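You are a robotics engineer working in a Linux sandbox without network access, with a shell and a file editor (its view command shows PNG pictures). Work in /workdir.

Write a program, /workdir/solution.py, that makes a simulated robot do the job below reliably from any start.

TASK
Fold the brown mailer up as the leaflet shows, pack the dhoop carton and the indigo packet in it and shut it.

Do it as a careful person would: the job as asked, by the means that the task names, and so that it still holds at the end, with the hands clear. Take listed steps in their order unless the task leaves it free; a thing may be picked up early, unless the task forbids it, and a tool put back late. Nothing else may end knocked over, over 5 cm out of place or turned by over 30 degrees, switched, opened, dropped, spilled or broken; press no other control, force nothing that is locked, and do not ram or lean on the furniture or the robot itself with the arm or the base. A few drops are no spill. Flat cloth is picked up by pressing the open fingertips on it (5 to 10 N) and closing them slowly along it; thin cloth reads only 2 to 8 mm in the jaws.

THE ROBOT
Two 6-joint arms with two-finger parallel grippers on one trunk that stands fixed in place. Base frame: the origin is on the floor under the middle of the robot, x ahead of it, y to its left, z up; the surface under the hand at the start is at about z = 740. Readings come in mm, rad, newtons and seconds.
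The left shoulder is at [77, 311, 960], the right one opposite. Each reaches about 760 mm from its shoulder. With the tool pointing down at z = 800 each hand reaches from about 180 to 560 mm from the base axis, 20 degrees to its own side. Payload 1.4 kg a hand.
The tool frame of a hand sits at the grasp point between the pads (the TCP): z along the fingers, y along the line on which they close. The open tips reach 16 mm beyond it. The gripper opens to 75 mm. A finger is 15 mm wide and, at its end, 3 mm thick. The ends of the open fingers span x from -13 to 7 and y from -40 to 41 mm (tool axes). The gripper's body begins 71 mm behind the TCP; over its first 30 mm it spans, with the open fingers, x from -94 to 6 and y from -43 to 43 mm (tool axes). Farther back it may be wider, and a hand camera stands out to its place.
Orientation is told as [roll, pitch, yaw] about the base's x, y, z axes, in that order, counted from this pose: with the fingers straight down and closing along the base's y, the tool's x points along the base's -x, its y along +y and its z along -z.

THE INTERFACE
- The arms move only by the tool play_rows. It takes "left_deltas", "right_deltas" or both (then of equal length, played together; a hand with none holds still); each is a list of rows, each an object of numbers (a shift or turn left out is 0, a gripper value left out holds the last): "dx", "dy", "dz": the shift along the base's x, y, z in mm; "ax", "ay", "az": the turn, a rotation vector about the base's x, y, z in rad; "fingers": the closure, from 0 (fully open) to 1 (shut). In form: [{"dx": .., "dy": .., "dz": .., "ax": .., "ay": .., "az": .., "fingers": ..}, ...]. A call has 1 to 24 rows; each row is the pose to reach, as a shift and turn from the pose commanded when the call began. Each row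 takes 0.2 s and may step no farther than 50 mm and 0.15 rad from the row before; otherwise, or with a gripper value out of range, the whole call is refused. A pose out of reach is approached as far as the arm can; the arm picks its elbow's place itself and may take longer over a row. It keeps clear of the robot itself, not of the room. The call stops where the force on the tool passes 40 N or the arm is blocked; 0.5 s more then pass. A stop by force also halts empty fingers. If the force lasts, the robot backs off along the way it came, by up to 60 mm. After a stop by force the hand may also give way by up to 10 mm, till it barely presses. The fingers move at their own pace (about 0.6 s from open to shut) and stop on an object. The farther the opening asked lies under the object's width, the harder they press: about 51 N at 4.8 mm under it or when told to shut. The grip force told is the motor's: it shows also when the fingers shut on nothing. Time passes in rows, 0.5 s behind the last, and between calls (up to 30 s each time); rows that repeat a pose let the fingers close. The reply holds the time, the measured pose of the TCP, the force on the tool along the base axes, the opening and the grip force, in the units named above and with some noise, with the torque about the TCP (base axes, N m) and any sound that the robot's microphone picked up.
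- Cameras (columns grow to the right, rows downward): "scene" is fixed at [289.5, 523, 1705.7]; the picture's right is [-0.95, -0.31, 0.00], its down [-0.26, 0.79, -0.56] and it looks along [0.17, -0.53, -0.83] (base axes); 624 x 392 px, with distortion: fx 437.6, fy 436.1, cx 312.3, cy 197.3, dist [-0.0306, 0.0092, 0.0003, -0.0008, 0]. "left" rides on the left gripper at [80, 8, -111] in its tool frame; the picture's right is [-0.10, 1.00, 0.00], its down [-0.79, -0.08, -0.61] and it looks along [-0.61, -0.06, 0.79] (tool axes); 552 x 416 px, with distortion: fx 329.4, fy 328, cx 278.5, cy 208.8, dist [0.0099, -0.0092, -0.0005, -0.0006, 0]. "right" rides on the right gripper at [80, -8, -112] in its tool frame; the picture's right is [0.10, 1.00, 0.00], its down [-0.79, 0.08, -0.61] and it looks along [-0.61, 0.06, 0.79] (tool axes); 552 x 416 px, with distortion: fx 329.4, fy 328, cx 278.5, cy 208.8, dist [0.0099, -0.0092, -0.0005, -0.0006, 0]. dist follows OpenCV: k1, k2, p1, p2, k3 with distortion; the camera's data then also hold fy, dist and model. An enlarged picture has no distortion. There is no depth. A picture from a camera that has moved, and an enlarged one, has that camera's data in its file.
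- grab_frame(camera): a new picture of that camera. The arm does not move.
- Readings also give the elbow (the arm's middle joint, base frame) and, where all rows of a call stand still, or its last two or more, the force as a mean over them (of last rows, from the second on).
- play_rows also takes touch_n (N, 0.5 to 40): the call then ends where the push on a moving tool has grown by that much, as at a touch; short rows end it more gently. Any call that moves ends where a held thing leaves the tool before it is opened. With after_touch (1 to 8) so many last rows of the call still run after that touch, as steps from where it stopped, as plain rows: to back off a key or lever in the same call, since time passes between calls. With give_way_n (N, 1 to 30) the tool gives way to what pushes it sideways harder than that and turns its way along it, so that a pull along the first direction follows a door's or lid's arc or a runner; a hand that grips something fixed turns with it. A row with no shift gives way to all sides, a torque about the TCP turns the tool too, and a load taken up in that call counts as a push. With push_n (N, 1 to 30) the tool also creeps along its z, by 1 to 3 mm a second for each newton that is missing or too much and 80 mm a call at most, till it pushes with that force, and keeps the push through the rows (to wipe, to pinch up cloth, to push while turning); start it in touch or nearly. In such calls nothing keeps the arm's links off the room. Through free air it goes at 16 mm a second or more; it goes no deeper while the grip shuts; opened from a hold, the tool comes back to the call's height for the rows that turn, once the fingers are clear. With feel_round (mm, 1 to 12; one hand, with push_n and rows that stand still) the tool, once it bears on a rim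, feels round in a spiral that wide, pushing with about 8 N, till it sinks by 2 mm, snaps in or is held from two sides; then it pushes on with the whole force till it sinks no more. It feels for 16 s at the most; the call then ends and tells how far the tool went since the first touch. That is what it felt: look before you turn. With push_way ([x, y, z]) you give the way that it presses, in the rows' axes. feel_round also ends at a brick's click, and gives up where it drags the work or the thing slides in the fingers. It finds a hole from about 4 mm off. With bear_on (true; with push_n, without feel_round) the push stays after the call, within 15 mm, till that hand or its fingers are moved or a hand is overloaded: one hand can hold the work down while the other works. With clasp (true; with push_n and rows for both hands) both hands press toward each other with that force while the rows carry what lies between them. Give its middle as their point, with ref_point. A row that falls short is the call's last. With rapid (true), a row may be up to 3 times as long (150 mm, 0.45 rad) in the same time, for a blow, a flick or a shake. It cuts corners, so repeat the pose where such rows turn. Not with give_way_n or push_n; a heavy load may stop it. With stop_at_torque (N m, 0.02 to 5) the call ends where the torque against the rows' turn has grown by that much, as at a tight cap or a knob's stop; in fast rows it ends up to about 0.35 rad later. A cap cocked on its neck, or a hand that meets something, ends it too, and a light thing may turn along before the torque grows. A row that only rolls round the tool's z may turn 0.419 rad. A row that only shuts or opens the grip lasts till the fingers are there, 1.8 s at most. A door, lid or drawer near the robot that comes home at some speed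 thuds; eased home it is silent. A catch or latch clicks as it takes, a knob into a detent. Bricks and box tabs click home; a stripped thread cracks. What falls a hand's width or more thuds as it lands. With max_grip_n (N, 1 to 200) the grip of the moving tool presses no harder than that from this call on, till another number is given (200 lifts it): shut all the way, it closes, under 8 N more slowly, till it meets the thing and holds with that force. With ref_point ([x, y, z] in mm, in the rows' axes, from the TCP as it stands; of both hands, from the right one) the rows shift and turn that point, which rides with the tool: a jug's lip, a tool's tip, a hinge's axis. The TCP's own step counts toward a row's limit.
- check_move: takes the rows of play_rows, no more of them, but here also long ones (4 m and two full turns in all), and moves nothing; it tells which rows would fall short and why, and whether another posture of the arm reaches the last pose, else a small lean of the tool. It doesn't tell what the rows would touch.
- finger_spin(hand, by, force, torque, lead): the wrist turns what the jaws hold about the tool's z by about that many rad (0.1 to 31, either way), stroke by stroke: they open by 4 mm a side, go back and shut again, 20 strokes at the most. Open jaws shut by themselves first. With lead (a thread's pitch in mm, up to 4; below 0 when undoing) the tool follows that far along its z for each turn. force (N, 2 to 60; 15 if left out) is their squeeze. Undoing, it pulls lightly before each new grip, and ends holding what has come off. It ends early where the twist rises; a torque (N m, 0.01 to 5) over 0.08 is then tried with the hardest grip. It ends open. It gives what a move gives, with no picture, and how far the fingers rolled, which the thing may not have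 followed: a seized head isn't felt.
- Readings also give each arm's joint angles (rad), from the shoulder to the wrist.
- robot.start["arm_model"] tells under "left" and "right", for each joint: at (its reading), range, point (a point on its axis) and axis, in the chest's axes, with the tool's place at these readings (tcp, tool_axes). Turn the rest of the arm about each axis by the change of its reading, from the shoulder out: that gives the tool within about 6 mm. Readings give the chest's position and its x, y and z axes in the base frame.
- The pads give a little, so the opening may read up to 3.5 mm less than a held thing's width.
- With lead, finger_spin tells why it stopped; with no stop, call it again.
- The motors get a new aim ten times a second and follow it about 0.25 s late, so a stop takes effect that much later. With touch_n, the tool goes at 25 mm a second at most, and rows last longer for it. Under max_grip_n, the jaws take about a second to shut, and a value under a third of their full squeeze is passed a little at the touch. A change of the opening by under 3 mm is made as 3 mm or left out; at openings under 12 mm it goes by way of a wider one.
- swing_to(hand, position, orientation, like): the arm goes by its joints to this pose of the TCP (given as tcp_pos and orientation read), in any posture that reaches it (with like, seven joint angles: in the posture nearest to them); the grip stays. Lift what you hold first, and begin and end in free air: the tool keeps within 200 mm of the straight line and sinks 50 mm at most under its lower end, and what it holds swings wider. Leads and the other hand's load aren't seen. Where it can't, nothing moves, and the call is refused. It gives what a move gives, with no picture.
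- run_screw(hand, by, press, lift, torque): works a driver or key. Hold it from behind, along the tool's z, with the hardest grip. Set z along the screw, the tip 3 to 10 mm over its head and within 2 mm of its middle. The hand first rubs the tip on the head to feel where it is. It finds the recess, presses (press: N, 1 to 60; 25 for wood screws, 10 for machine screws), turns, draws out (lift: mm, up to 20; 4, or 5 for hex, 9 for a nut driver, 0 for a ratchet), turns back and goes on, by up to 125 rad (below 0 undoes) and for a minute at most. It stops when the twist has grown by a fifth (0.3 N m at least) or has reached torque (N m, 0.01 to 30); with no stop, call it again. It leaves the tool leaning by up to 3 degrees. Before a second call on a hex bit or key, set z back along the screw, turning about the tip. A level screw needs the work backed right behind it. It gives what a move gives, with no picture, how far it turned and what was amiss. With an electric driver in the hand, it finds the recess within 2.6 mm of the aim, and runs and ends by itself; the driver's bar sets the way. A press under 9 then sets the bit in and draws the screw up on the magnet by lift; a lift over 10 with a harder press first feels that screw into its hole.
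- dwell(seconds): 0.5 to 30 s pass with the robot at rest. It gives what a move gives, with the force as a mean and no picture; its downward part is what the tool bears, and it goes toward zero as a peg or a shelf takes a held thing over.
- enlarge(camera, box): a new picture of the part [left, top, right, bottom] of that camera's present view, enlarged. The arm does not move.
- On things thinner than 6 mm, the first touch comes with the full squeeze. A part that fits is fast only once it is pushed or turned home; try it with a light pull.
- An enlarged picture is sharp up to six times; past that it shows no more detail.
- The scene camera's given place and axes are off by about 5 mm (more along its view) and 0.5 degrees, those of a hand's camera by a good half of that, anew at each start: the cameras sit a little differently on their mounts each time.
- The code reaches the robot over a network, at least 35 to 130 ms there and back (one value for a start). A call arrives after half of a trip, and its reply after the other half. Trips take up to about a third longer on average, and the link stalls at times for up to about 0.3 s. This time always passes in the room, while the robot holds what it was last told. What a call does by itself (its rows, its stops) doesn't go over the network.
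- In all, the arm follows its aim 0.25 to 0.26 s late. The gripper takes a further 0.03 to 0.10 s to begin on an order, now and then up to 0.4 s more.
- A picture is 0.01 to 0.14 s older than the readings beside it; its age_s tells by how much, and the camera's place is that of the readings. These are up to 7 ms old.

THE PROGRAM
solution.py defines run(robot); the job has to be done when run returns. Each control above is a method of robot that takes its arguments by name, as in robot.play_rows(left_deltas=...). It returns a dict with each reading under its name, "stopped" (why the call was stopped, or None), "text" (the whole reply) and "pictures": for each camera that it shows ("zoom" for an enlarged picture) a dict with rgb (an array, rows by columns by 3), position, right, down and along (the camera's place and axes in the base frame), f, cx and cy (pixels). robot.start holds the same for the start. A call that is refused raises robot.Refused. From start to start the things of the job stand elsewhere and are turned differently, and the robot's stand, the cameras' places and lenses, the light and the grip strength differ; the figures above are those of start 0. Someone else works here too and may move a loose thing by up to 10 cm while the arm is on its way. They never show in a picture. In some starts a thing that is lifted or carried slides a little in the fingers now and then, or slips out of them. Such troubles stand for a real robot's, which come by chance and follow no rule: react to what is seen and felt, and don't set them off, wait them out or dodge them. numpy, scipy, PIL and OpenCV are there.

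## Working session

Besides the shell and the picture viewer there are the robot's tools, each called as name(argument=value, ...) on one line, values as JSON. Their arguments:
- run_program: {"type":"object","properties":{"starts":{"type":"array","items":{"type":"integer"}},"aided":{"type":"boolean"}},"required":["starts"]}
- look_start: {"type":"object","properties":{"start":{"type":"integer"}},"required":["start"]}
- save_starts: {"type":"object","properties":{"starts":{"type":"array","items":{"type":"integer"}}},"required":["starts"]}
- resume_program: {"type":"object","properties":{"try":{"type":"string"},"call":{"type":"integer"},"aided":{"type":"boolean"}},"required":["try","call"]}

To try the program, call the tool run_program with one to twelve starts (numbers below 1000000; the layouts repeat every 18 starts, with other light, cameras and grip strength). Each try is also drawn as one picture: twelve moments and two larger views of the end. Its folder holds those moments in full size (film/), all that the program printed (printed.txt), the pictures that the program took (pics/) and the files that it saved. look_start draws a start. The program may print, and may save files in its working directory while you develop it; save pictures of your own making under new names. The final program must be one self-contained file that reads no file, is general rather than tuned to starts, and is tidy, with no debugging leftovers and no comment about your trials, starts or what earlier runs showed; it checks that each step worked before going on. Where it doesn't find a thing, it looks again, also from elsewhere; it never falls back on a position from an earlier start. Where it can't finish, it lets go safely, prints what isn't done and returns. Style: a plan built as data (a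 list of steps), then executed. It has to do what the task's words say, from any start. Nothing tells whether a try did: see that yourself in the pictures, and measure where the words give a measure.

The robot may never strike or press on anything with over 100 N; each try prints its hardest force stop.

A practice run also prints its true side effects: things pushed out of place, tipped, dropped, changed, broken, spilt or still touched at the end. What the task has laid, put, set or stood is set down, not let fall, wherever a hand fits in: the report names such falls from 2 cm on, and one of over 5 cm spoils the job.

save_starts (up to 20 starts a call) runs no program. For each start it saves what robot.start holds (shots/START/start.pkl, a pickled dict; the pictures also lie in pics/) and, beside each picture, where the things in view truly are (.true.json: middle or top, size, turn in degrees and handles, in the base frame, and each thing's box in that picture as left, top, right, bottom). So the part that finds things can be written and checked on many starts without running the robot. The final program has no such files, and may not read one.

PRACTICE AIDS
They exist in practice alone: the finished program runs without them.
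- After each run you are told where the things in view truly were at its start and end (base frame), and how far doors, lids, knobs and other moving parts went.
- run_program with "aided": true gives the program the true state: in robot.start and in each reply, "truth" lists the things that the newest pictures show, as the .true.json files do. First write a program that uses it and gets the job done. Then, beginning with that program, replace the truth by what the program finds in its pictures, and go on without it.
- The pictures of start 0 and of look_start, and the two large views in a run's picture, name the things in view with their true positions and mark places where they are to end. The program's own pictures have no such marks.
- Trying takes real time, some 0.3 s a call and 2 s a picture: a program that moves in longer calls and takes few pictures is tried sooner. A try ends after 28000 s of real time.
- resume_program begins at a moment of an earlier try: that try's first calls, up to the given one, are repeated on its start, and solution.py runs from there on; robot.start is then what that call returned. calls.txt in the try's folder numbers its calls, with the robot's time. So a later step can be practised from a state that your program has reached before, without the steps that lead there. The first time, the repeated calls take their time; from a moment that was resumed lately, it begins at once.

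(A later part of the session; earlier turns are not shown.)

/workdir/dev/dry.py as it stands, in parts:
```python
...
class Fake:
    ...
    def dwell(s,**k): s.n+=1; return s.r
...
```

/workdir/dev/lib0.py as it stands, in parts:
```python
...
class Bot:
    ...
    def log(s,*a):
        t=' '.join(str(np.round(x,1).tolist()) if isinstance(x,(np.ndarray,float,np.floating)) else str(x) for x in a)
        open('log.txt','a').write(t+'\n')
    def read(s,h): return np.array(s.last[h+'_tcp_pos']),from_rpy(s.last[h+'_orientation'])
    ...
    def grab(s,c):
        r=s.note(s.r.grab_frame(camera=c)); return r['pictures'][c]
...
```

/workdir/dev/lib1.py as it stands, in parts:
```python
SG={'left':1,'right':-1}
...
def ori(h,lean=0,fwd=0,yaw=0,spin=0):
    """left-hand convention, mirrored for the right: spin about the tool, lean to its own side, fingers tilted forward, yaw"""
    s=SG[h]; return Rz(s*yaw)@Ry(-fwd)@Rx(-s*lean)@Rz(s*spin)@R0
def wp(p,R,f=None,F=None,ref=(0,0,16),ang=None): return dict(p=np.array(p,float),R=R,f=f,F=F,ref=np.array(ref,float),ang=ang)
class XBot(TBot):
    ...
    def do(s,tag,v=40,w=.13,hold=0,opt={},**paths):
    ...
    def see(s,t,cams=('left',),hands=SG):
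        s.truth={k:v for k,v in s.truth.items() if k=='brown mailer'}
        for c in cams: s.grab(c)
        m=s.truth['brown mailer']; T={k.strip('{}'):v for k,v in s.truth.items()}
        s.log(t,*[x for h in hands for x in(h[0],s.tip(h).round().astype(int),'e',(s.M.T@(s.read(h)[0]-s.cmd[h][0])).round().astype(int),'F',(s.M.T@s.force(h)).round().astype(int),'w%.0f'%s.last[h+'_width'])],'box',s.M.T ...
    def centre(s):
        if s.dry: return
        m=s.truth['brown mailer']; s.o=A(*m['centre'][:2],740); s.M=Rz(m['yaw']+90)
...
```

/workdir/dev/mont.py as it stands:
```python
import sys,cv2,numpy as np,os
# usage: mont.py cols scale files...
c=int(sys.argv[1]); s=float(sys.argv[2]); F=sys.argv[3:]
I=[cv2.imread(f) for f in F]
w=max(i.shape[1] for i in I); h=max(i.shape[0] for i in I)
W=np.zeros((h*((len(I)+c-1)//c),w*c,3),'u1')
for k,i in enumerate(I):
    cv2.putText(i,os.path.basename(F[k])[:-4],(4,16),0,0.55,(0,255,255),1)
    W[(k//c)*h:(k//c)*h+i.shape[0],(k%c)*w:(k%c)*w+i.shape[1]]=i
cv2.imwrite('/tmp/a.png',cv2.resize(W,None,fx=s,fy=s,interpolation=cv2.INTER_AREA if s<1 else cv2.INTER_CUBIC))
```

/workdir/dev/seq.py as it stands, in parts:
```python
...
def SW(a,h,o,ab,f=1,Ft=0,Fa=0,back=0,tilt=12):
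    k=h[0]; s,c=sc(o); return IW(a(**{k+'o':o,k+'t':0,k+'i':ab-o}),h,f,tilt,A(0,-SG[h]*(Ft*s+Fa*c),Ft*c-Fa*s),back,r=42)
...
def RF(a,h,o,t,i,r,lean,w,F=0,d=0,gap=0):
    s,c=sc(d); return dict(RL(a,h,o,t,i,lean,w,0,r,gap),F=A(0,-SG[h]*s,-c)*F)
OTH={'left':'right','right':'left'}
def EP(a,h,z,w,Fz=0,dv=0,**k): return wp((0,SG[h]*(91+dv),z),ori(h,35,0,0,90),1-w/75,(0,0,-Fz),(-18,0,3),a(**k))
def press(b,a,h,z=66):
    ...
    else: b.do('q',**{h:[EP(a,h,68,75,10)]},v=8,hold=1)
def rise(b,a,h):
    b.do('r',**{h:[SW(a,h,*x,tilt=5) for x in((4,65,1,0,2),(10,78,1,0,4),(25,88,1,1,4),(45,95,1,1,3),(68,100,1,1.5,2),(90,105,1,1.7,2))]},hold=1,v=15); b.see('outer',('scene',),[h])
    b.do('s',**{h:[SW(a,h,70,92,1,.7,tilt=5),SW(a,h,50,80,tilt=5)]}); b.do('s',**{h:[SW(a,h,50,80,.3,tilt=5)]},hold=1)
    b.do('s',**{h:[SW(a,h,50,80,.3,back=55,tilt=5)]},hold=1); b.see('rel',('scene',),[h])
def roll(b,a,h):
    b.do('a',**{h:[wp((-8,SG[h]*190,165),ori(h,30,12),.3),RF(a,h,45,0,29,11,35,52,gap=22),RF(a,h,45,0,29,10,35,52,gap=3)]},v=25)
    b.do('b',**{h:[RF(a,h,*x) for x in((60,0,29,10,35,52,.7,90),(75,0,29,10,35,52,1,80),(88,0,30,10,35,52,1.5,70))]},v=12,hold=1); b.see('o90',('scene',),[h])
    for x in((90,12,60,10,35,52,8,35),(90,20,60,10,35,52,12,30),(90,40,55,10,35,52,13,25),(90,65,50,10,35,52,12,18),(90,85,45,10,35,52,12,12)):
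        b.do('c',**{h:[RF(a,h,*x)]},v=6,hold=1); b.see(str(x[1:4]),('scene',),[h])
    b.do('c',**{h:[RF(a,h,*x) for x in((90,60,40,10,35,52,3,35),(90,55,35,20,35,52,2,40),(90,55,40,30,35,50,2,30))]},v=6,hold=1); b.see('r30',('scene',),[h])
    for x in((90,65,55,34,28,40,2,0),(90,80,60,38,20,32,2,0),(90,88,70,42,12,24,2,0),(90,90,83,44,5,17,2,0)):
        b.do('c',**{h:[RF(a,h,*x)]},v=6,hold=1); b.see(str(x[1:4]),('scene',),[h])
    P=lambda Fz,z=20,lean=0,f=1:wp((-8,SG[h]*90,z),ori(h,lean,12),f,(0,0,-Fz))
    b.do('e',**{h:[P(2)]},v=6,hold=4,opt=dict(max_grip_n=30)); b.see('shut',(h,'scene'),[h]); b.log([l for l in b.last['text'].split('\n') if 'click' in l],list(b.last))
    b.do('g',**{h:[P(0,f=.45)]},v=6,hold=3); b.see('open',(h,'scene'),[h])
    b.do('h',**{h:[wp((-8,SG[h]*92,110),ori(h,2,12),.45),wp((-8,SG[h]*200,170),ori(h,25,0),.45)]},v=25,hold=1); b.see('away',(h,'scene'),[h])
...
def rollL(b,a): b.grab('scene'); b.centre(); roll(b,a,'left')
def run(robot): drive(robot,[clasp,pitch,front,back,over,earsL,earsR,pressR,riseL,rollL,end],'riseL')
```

resume_program(try="runs/034_start5", call=118, aided=true)

```text
start 5: the program ran to its end; ended at 247 s after 21 calls; force stops 0; side effects: order box left inner is still touched; order box right front ear is still touched; order box right back ear is still touched; picture: runs/042_start5/film.png
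truly, at the start (base frame, mm): brown mailer middle [393.0, 37.0, 741.0], turned -84.0 degrees; dhoop carton middle [391.0, 367.0, 749.0], turned 173.0 degrees; brown mailer inside top [397.0, 37.0, 743.0], turned -84.0 degrees; indigo packet middle [427.0, -303.0, 751.0], turned -109.0 degrees; brown mailer left wall top middle [376.0, 198.0, 741.0], turned to 0.0 degrees (shut 90.0, open 0.0); brown mailer left inner wall middle [373.0, 233.0, 741.0], turned to 0.0 degrees (shut 90.0, open 0.0); brown mailer left outer wall middle [380.0, 162.0, 741.0], turned to -0.0 degrees (shut 90.0, open 0.0); brown mailer left front ear middle [294.0, 142.0, 741.0], turned to -0.0 degrees (shut 90.0, open 0.0); brown mailer right front ear middle [317.0, -86.0, 741.0], turned to -0.0 degrees (shut 90.0, open 0.0); brown mailer left back ear middle [468.0, 160.0, 741.0], turned to 0.0 degrees (shut 90.0, open 0.0); brown mailer front wall middle [304.0, 28.0, 741.0], turned to 0.0 degrees (shut 90.0, open 0.0); brown mailer right outer wall middle [406.0, -88.0, 741.0], turned to -0.0 degrees (shut 90.0, open 0.0); brown mailer right wall top middle [409.0, -124.0, 741.0], turned to 0.0 degrees (shut 90.0, open 0.0); brown mailer right inner wall middle [413.0, -159.0, 741.0], turned to 0.0 degrees (shut 90.0, open 0.0); brown mailer back wall middle [481.0, 46.0, 741.0], turned to -0.0 degrees (shut 90.0, open 0.0); brown mailer left lid wing middle [558.0, 161.0, 741.0], turned to 0.0 degrees (shut 90.0, open 0.0)
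truly, at the end (base frame, mm): brown mailer middle [388.0, 3.0, 741.0], turned -88.0 degrees; dhoop carton middle [391.0, 367.0, 749.0], turned 173.0 degrees; brown mailer inside top [392.0, 3.0, 743.0], turned -88.0 degrees; brown mailer left inner wall middle [383.0, 188.0, 766.0], turned to 46.8 degrees (shut 90.0, open 0.0); brown mailer left wall top middle [383.0, 164.0, 742.0], turned to 2.5 degrees (shut 90.0, open 0.0); brown mailer right front ear middle [361.0, -91.0, 772.0], turned to 83.0 degrees (shut 90.0, open 0.0); brown mailer right back ear middle [426.0, -88.0, 775.0], turned to 85.5 degrees (shut 90.0, open 0.0); brown mailer left outer wall middle [384.0, 129.0, 741.0], turned to -0.0 degrees (shut 90.0, open 0.0); brown mailer right outer wall middle [392.0, -123.0, 741.0], turned to 0.0 degrees (shut 90.0, open 0.0); brown mailer right wall top middle [393.0, -159.0, 742.0], turned to 1.2 degrees (shut 90.0, open 0.0); brown mailer front wall middle [333.0, 1.0, 774.0], turned to 92.4 degrees (shut 90.0, open 0.0); brown mailer left front ear middle [355.0, 93.0, 772.0], turned to 86.5 degrees (shut 90.0, open 0.0); brown mailer left back ear middle [420.0, 95.0, 775.0], turned to 86.3 degrees (shut 90.0, open 0.0); brown mailer back wall middle [448.0, 4.0, 774.0], turned to 84.2 degrees (shut 90.0, open 0.0); brown mailer right lid wing middle [495.0, -100.0, 844.0], turned to -0.4 degrees (shut 90.0, open 0.0); brown mailer right inner wall middle [394.0, -188.0, 761.0], turned to 35.2 degrees (shut 90.0, open 0.0)
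truly, parts that move: brown mailer left wall top turns from 90 (shut) to 0 (open) degrees: 0 at the start, 0 to 2.5 on the way, 2.5 at the end; brown mailer left inner wall turns from 90 (shut) to 0 (open) degrees: 0 at the start, 0 to 46.8 on the way, 46.8 at the end; brown mailer left outer wall turns from 90 (shut) to 0 (open) degrees: -0 at the start, -0 to -0 on the way, -0 at the end; brown mailer left front ear turns from 90 (shut) to 0 (open) degrees: -0 at the start, -0 to 86.6 on the way, 86.5 at the end; brown mailer right front ear turns from 90 (shut) to 0 (open) degrees: -0 at the start, -0 to 86.5 on the way, 83 at the end; brown mailer left back ear turns from 90 (shut) to 0 (open) degrees: 0 at the start, 0 to 86.4 on the way, 86.3 at the end; brown mailer front wall turns from 90 (shut) to 0 (open) degrees: 0 at the start, 0 to 92.4 on the way, 92.4 at the end; brown mailer right outer wall turns from 90 (shut) to 0 (open) degrees: -0 at the start, -0 to 0.6 on the way, 0 at the end
```

```bash
cd /workdir; ./lg | grep -v "^stopped" | cut -c1-330; d=$(ls -d runs/* | tail -1); python3 dev/mont.py 3 .8 $(ls $d/pics/*_right.png | tail -7 | sed -n '1p;2p;4p;5p;7p') $(ls $d/pics/*_scene.png | tail -1)
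```

```text
/workdir/runs/042_start5
== pressR
above r [-1, -92, 81] e [-1, -1, 3] F [1, -1, 2] w75 box [-2.0, -0.9, 2.0] -88.0 0 F=83 B=80 lfe=86 lbe=86 lt=2 li=47 rfe=86 rbe=87 rt=1 ri=35
touch r [-1, -93, 66] e [8, 7, 21] F [-2, -1, 6] w75 box [-2.0, -0.9, 2.0] -88.0 0 F=83 B=77 lfe=86 lbe=86 lt=2 li=47 rfe=86 rbe=90 rt=1 ri=35
pressed r [0, -94, 65] e [13, 10, 26] F [1, -1, 7] w66 box [-2.0, -0.9, 1.0] -88.0 0 F=85 B=79 lfe=86 lbe=86 lt=2 li=47 rfe=86 rbe=88 rt=1 ri=35
[-1.2, -0.5, -0.0]
pressed r [0, -95, 63] e [15, 11, 29] F [1, 0, 8] w56 box [-2.0, -0.9, 1.0] -88.0 0 F=88 B=79 lfe=86 lbe=86 lt=2 li=47 rfe=85 rbe=88 rt=1 ri=35
[-1.5, -0.2, -0.1]
pressed r [0, -96, 61] e [19, 15, 35] F [-1, -1, 11] w48 box [-2.0, -0.9, 1.0] -88.0 0 F=91 B=80 lfe=86 lbe=86 lt=2 li=47 rfe=84 rbe=88 rt=1 ri=35
[-1.6, -0.2, -0.3]
pressed r [-2, -97, 59] e [18, 14, 35] F [-2, -2, 11] w36 box [-2.0, -0.9, 1.0] -88.0 0 F=92 B=81 lfe=86 lbe=86 lt=2 li=47 rfe=83 rbe=86 rt=1 ri=35
[-1.9, 0.4, -0.7]
pressed r [-2, -98, 55] e [17, 13, 34] F [-1, -1, 11] w24 box [-2.0, -0.9, 1.0] -88.0 0 F=92 B=84 lfe=86 lbe=86 lt=2 li=47 rfe=83 rbe=86 rt=1 ri=35
[-2.3, 0.6, -0.8]
139 246.7 s grab_frame
```

View /tmp/a.png

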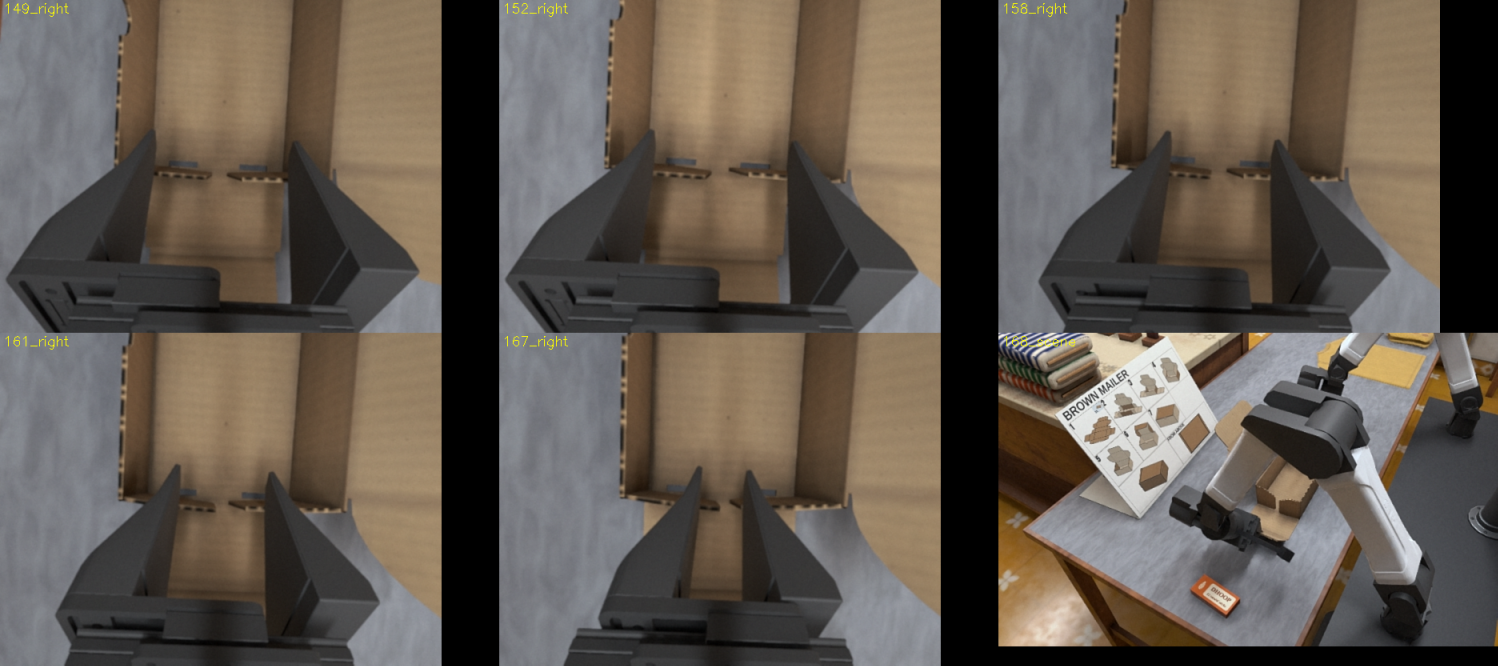

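```bash
cd /workdir
python3 - <<'E'
s=open('dev/seq.py').read()
a=s.index("def EP(a,h"); e=s.index("def rise(b,a,h)")
s=s[:a]+'''def VC(a,h,z,f,Fz=0,u=1,**k): return wp((u,SG[h]*91.5,z),ori(h,0,22),f,(0,0,-Fz),(0,0,16),a(**k))
def press(b,a,h):
    b.grab('scene'); b.centre()
    b.do('p',**{h:[VC(a,h,110,.65),VC(a,h,70,.65),VC(a,h,18,.65)]},v=30,hold=1); b.see('in',(h,'scene'),[h])
    b.do('p',**{h:[VC(a,h,18,1)]},hold=6,opt=dict(max_grip_n=6)); b.see('clamp',(h,'scene'),[h]); b.log(b.last[h+'_width'],b.last[h+'_grip_force'])
    for z,F in((12,3),(8,6),(5,9)): b.do('q',**{h:[VC(a,h,z,1,F,F=90,B=90)]},v=5,hold=2); b.see('pressed',(h,'scene'),[h])
    b.do('p',**{h:[VC(a,h,5,1,7)]},hold=3,opt=dict(max_grip_n=30)); b.see('firm',(h,'scene'),[h])
'''+s[e:]
s=s.replace("b.do('a',**{h:[wp((-8,SG[h]*190,165),ori(h,30,12),.3),RF(a,h,45,0,29,11,35,52,gap=22),RF(a,h,45,0,29,10,35,52,gap=3)]},v=25)","b.do('a',**{h:[wp((-8,SG[h]*220,140),ori(h,30,12),.3),wp((-8,SG[h]*220,55),ori(h,35,12),.3),RF(a,h,40,0,32,12,35,52,gap=22),RF(a,h,42,0,32,10,35,52,gap=3)]},v=25)")
s=s.replace("(90,105,1,1.7,2))]},hold=1,v=15); b.see('outer',('scene',),[h])","(90,105,1,1.7,4))]},hold=1,v=15); b.see('outer',('scene',),[h]); b.r.dwell(seconds=5)").replace("SW(a,h,50,80","SW(a,h,46,78").replace("end],'riseL')","end])")
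open('dev/seq.py','w').write(s)
E
./mk seq runs/034:pressR q0 e0| grep -v "left inner wall"
```

```text
== pressR
== riseL
== rollL
== end
calls 60resume runs/034_start5 118
```

```bash
cd /workdir && wc -l dev/*.py
```

```text
    1 dev/arm.py
   21 dev/blank.py
   24 dev/box.py
   50 dev/cal.py
   28 dev/cal2.py
   48 dev/dry.py
   21 dev/e1.py
   16 dev/e10.py
   14 dev/e11.py
   16 dev/e12.py
   19 dev/e13.py
   20 dev/e14.py
   21 dev/e15.py
   15 dev/e16.py
   11 dev/e17.py
   28 dev/e18.py
    7 dev/e19.py
   22 dev/e2.py
   15 dev/e3.py
   29 dev/e4.py
   15 dev/e5.py
   11 dev/e6.py
   24 dev/e7.py
   15 dev/e8.py
   20 dev/e9.py
   36 dev/fitcol.py
   21 dev/g.py
   49 dev/geo.py
  144 dev/lib0.py
   91 dev/lib1.py
   10 dev/mont.py
   20 dev/rect.py
   12 dev/scan.py
  111 dev/seq.py
 1005 total
```

```bash
cd /workdir && cat dev/seq.py && cat mk lg
```

```text
T=15
def clasp(b,a):
    side_clasp(b,80); b.centre(); b.ang.update({'left wall top':0,'right wall top':0})
    b.do('g',**both(lambda h:[IW(a(li=36,ri=36),h,.55,T,back=50,r=42),IW(a(li=36,ri=36),h,.55,T,r=42)]),v=25,hold=1)
    b.do('g',**both(lambda h:[IW(a(),h,1,T,r=42)]))
    b.do('g',**both(lambda h:[IW(a(li=t,ri=t),h,1,T,(0,0,-2),r=42) for t in(52,68)]),hold=1)
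    W=both(lambda h:IW(a(),h,1,T,r=42)); o,M=b.o,b.M
    for h in SG: b.o,b.M=o,M; keep(b,h,W[h])
    b.see('held',('scene',)); b.log({h:b.ang['hold'+h][0].round() for h in SG})
    b.o=A(340,0,740); b.M=Rz(0)
    b.do('m',**both(lambda h:[HD(a(),h)]),v=15,hold=1); b.see('moved',('scene',))
def pitch(b,a):
    P=lambda p,**k:a(pitch=p,B=p,du=-1.6*p,**k)
    b.do('u',**both(lambda h:[HD(P(p),h,1,(0,0,-3)) for p in np.linspace(0,68,8)]),hold=1); b.see('up',('left','scene')); b.r.dwell(seconds=10)
    b.do('u',**both(lambda h:[HD(a(pitch=56,B=56,du=-65),h,1,(0,0,-2)),HD(a(pitch=45,B=45,du=10),h,1,(0,0,-1))]),hold=1); b.see('45',('scene',))
def front(b,a):
    Q=lambda p,**k:a(pitch=p,B=max(p,30),du=10,**k); s_,c_=sc(36)
    FW=lambda a,f,F=None,back=0,r=54,**k:FG(a,'F',-56.4-r,36,(c_,-s_),(0,1),f,F,back,**k)
    b.do('o',left=[IW(a(li=50),'left',1,T,r=42)]); b.do('o',left=[IW(a(li=48),'left',.45,T,r=42)],hold=1)
    b.do('f',left=[IW(a(),'left',.45,T,r=42,back=70),FW(a(li=40),.3,back=70,roll=0),FW(a(),.3)],hold=1); b.see('at front',('scene',))
    b.do('g',left=[FW(a(),1)])
    S=[Q(p,F=f) for p,f in((45,0),(34,22),(23,44),(12,66),(0,88))]
    b.do('h',left=[FW(s,1,(0,0,-2.5)) for s in S],right=[HD(s,'right',1,(0,0,-2)) for s in S],hold=1); b.see('88',('scene',))
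    b.do('i',left=[FW(a(F=f),1,(0,0,-2.5)) for f in(105,125,141)],hold=1); b.see('141',('scene',))
    b.r.dwell(seconds=14)
    b.do('j',left=[FW(a(F=f),1,(0,0,-1)) for f in(120,100,84)]); b.do('j',left=[FW(a(),.5),FW(a(),.5),FW(a(),.5,back=70)],hold=1); b.see('rel',('left','scene'))
def WG(a,th,ps,f=1,F=None,back=0,p=0):
    s_,c_=sc(62); w=FG(a(B=th,L=ps-th+p,pitch=p),'lw',180,104+back,(-c_,-s_),(-1,0),f,F)
    if f<1 and ps<77: w['R']=Ry(ps-77)@w['R']
    return w
def back(b,a):
    PD=-38; B0=30
    b.do('x',right=[HD(a(du=40),'right')],v=12); b.see('moved',('scene',))
    W=lambda *x,**k:WG(a,*x,**k)
    b.do('p',left=[wp((0,220,220),ori('left',30,0,0,-40),.05)]*2,right=[HD(a(pitch=p),'right',1,(0,0,-1)) for p in(PD/2,PD)],hold=1)
    b.do('w',left=[W(B0,B0-PD,.05,back=62,p=PD),W(B0,B0-PD,.05,p=PD)],hold=1); b.see('at wing',('left','scene'))
    b.do('g',left=[W(B0,B0-PD,p=PD)])
    S=((30,68,PD),(45,75,-26),(60,79,-13),(76,84,0))
    b.do('h',right=[HD(a(B=t,pitch=p),'right',1,(0,0,-1)) for t,ps,p in S],left=[W(t,ps,1,(0,0,-.5),p=p) for t,ps,p in S],hold=1); b.see('76',('left','scene'))
def over(b,a):
    W=lambda *x,**k:WG(a,*x,**k)
    b.do('o',right=[IW(a(ri=48),'right',1,T,r=42)]); b.do('o',right=[IW(a(),'right',.45,T,r=42)],hold=1); b.do('o',right=[IW(a(ri=44),'right',.45,T,r=42,back=60)])
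    b.do('s',left=[W(t,ps,1,(0,0,-z)) for t,ps,z in((90,99,1.5),(105,113,2.5),(120,123,3))],hold=1); b.see('120',('left','scene'))
    V=lambda t,p,z:at(w:=W(t,p,1,(0,0,-z)),on(w['ang'],'back wall',121.5,70))
    b.do('t',left=[V(*x) for x in((132,130,5),(141,132,9))],hold=1,v=15); b.see('jam',('left','scene'))
    b.do('t',left=[V(*x) for x in((141,120,14),(141,105,15))],hold=1,v=15); b.see('105',('left','scene'))
    b.do('t',left=[V(*x) for x in((141,88,15),(141,70,15))],hold=1,v=15); b.see('70',('left','scene'))
    b.r.dwell(seconds=14)
    b.do('u',left=[V(*x) for x in((141,85,8),(120,75,3),(100,70,1),(90,70,0))],hold=1)
    b.do('v',left=[W(90,70,0),W(90,70,0),W(90,70,0,back=62)],hold=1,v=20); b.see('rel',('left','scene'))
def hold(b,a,h):
    k=h[0]+'i'; b.do('H',**{h:[IW(a(**{k:38}),h,.55,5,back=70,r=42),IW(a(**{k:38}),h,.55,5,r=42)]},hold=1); b.do('H',**{h:[IW(a(),h,1,5,r=42)]}); b.do('H',**{h:[IW(a(**{k:50}),h,1,5,(0,0,-2),r=42)]})
def letgo(b,a,h):
    k=h[0]+'i'; b.do('L',**{h:[IW(a(**{k:40}),h,1,5,r=42)]}); b.do('L',**{h:[IW(a(),h,.55,5,r=42)]},hold=1); b.do('L',**{h:[IW(a(**{k:35}),h,.55,5,back=70,r=42),wp((0,230*SG[h],170),ori(h,25),.55,ref=(0,0,0))]})
def ears(b,a,h):
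    s=SG[h]; k=h[0]; s2,c2=sc(35)
    BE=lambda e,f=1,back=0,w=85:FG(a(B=w,**{k+'be':e}),k+'be',56.4+47,126*s,(-c2,-s2*s),(0,s),f,None,back)
    b.do('a',**{h:[BE(0,.62,80,81),BE(0,.62,0,81)]},hold=1); b.see('at be',('scene',))
    b.do('a',**{h:[BE(0)]})
    b.do('b',**{h:[BE(e) for e in(20,40,60,80,100,120,146)]},hold=1); b.see('be',('scene',)); b.r.dwell(seconds=12)
    b.do('c',**{h:[BE(115),BE(88,w=82)]}); b.do('c',**{h:[BE(88,.6,w=80),BE(88,.6,w=80),BE(88,.6,70,80)]},hold=1); b.see('rel',(h,'scene'))
    FE=lambda e,f=1,back=0,w=85:FG(a(F=w,**{k+'fe':e}),k+'fe',-56.4-48,126*s,(1,0),(0,-s),f,None,back)
    b.do('d',**{h:[FE(12,.55,70,82),FE(12,.55,0,82)]},hold=1); b.do('d',**{h:[FE(12)]})
    b.do('e',**{h:[FE(e) for e in(20,40,60,80,100,120,146)]},hold=1); b.see('fe',('scene',)); b.r.dwell(seconds=12)
    b.do('f',**{h:[FE(115),FE(88)]}); b.do('f',**{h:[FE(88,.6,w=82),FE(88,.6,w=82),FE(88,.6,70,82),wp((0,200*s,170),ori(h,25),.55,ref=(0,0,0))]},hold=1); b.see('rel',(h,'scene'))
def earsL(b,a):
    b.grab('scene'); b.centre(); b.ang.update({'du':0,'pitch':0,'back wall':80,'lid':-36,'front wall':82,'left inner wall':33})
    if b.dry: b.o=A(387,3,740)
    b.do('z',left=[wp((60,230,200),ori('left',40,0,0,-60),.6,ref=(0,0,0))]); hold(b,a,'right'); b.grab('scene'); b.centre(); ears(b,a,'left')
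def earsR(b,a):
    hold(b,a,'left'); letgo(b,a,'right'); b.grab('scene'); b.centre(); ears(b,a,'right')
def SW(a,h,o,ab,f=1,Ft=0,Fa=0,back=0,tilt=12):
    k=h[0]; s,c=sc(o); return IW(a(**{k+'o':o,k+'t':0,k+'i':ab-o}),h,f,tilt,A(0,-SG[h]*(Ft*s+Fa*c),Ft*c-Fa*s),back,r=42)
def outer(b,a):
    hold(b,a,'right'); b.grab('scene'); b.centre()
    b.do('r',**both(lambda h:[SW(a,h,*x,tilt=5) for x in((4,65,1,0,1),(10,78,1,1,3),(25,82,1,2,3),(45,84,1,1.7,2),(68,86,1,1.5,2),(90,86,1,1.7,2))]),hold=1,v=15); b.see('outer',('left','scene')); b.r.dwell(seconds=8)
    b.do('s',**both(lambda h:[SW(a,h,70,84,1,.7,tilt=5),SW(a,h,52,80,tilt=5)])); b.do('s',**both(lambda h:[SW(a,h,52,80,.3,tilt=5)]),hold=1)
    b.do('s',**both(lambda h:[SW(a,h,52,80,.3,back=55,tilt=5)]),hold=1); b.see('rel',('left','right','scene'))
def RL(a,h,o,t,i,lean,w,F=0,r=46,gap=0,u=-8,fwd=12,Fz=0):
    k=h[0]; s=SG[h]; g=a(**{k+'o':o,k+'t':t,k+'i':i}); R,_=frames(g)[h+' inner wall']
    return wp(on(g,h+' inner wall',u,s*(165.1+r),-gap),ori(h,lean,fwd),1-w/75,F*R[:,2]+A(0,0,-Fz),(0,-s*(w/2+1),16),g)
def RF(a,h,o,t,i,r,lean,w,F=0,d=0,gap=0):
    s,c=sc(d); return dict(RL(a,h,o,t,i,lean,w,0,r,gap),F=A(0,-SG[h]*s,-c)*F)
OTH={'left':'right','right':'left'}
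def VC(a,h,z,f,Fz=0,u=1,**k): return wp((u,SG[h]*91.5,z),ori(h,0,22),f,(0,0,-Fz),(0,0,16),a(**k))
def press(b,a,h):
    b.grab('scene'); b.centre()
    b.do('p',**{h:[VC(a,h,110,.65),VC(a,h,70,.65),VC(a,h,18,.65)]},v=30,hold=1); b.see('in',(h,'scene'),[h])
    b.do('p',**{h:[VC(a,h,18,1)]},hold=6,opt=dict(max_grip_n=6)); b.see('clamp',(h,'scene'),[h]); b.log(b.last[h+'_width'],b.last[h+'_grip_force'])
    for z,F in((12,3),(8,6),(5,9)): b.do('q',**{h:[VC(a,h,z,1,F,F=90,B=90)]},v=5,hold=2); b.see('pressed',(h,'scene'),[h])
    b.do('p',**{h:[VC(a,h,5,1,7)]},hold=3,opt=dict(max_grip_n=30)); b.see('firm',(h,'scene'),[h])
def rise(b,a,h):
    b.do('r',**{h:[SW(a,h,*x,tilt=5) for x in((4,65,1,0,2),(10,78,1,0,4),(25,88,1,1,4),(45,95,1,1,3),(68,100,1,1.5,2),(90,105,1,1.7,4))]},hold=1,v=15); b.see('outer',('scene',),[h]); b.r.dwell(seconds=5)
    b.do('s',**{h:[SW(a,h,70,92,1,.7,tilt=5),SW(a,h,46,78,tilt=5)]}); b.do('s',**{h:[SW(a,h,46,78,.3,tilt=5)]},hold=1)
    b.do('s',**{h:[SW(a,h,46,78,.3,back=55,tilt=5)]},hold=1); b.see('rel',('scene',),[h])
def roll(b,a,h):
    b.do('a',**{h:[wp((-8,SG[h]*220,140),ori(h,30,12),.3),wp((-8,SG[h]*220,55),ori(h,35,12),.3),RF(a,h,40,0,32,12,35,52,gap=22),RF(a,h,42,0,32,10,35,52,gap=3)]},v=25)
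    b.do('b',**{h:[RF(a,h,*x) for x in((60,0,29,10,35,52,.7,90),(75,0,29,10,35,52,1,80),(88,0,30,10,35,52,1.5,70))]},v=12,hold=1); b.see('o90',('scene',),[h])
    for x in((90,12,60,10,35,52,8,35),(90,20,60,10,35,52,12,30),(90,40,55,10,35,52,13,25),(90,65,50,10,35,52,12,18),(90,85,45,10,35,52,12,12)):
        b.do('c',**{h:[RF(a,h,*x)]},v=6,hold=1); b.see(str(x[1:4]),('scene',),[h])
    b.do('c',**{h:[RF(a,h,*x) for x in((90,60,40,10,35,52,3,35),(90,55,35,20,35,52,2,40),(90,55,40,30,35,50,2,30))]},v=6,hold=1); b.see('r30',('scene',),[h])
    for x in((90,65,55,34,28,40,2,0),(90,80,60,38,20,32,2,0),(90,88,70,42,12,24,2,0),(90,90,83,44,5,17,2,0)):
        b.do('c',**{h:[RF(a,h,*x)]},v=6,hold=1); b.see(str(x[1:4]),('scene',),[h])
    P=lambda Fz,z=20,lean=0,f=1:wp((-8,SG[h]*90,z),ori(h,lean,12),f,(0,0,-Fz))
    b.do('e',**{h:[P(2)]},v=6,hold=4,opt=dict(max_grip_n=30)); b.see('shut',(h,'scene'),[h]); b.log([l for l in b.last['text'].split('\n') if 'click' in l],list(b.last))
    b.do('g',**{h:[P(0,f=.45)]},v=6,hold=3); b.see('open',(h,'scene'),[h])
    b.do('h',**{h:[wp((-8,SG[h]*92,110),ori(h,2,12),.45),wp((-8,SG[h]*200,170),ori(h,25,0),.45)]},v=25,hold=1); b.see('away',(h,'scene'),[h])
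def pressR(b,a): press(b,a,'right')
def riseL(b,a): b.grab('scene'); b.centre(); rise(b,a,'left')
def rollL(b,a): b.grab('scene'); b.centre(); roll(b,a,'left')
def run(robot): drive(robot,[clasp,pitch,front,back,over,earsL,earsR,pressR,riseL,rollL,end])
#!/bin/bash
cd /workdir; e=$1; shift; S="STATE=None"
if [[ $1 == runs/* ]]; then S=$(python3 -c "
import pickle,sys,glob
d,n='$1'.split(':'); d=glob.glob(d+'*')[0]; m=pickle.load(open(d+'/state.pkl','rb')); s=dict(m.get(n,m.get('end')),name=n); print('resume',d,s['calls'],file=sys.stderr); print('STATE=pickle.loads(%r)'%pickle.dumps(s))"); shift; fi
(cat dev/lib0.py dev/arm.py dev/box.py dev/lib1.py; echo "$S; START=${START:-5}"; cat dev/$e.py) > solution.py; python3 dev/dry.py ${START:-5} "$@"
#!/bin/bash
d=$(ls -d /workdir/runs/* | tail -1); echo $d; cat $d/log.txt; tail -1 $d/calls.txt | cut -c1-60
```

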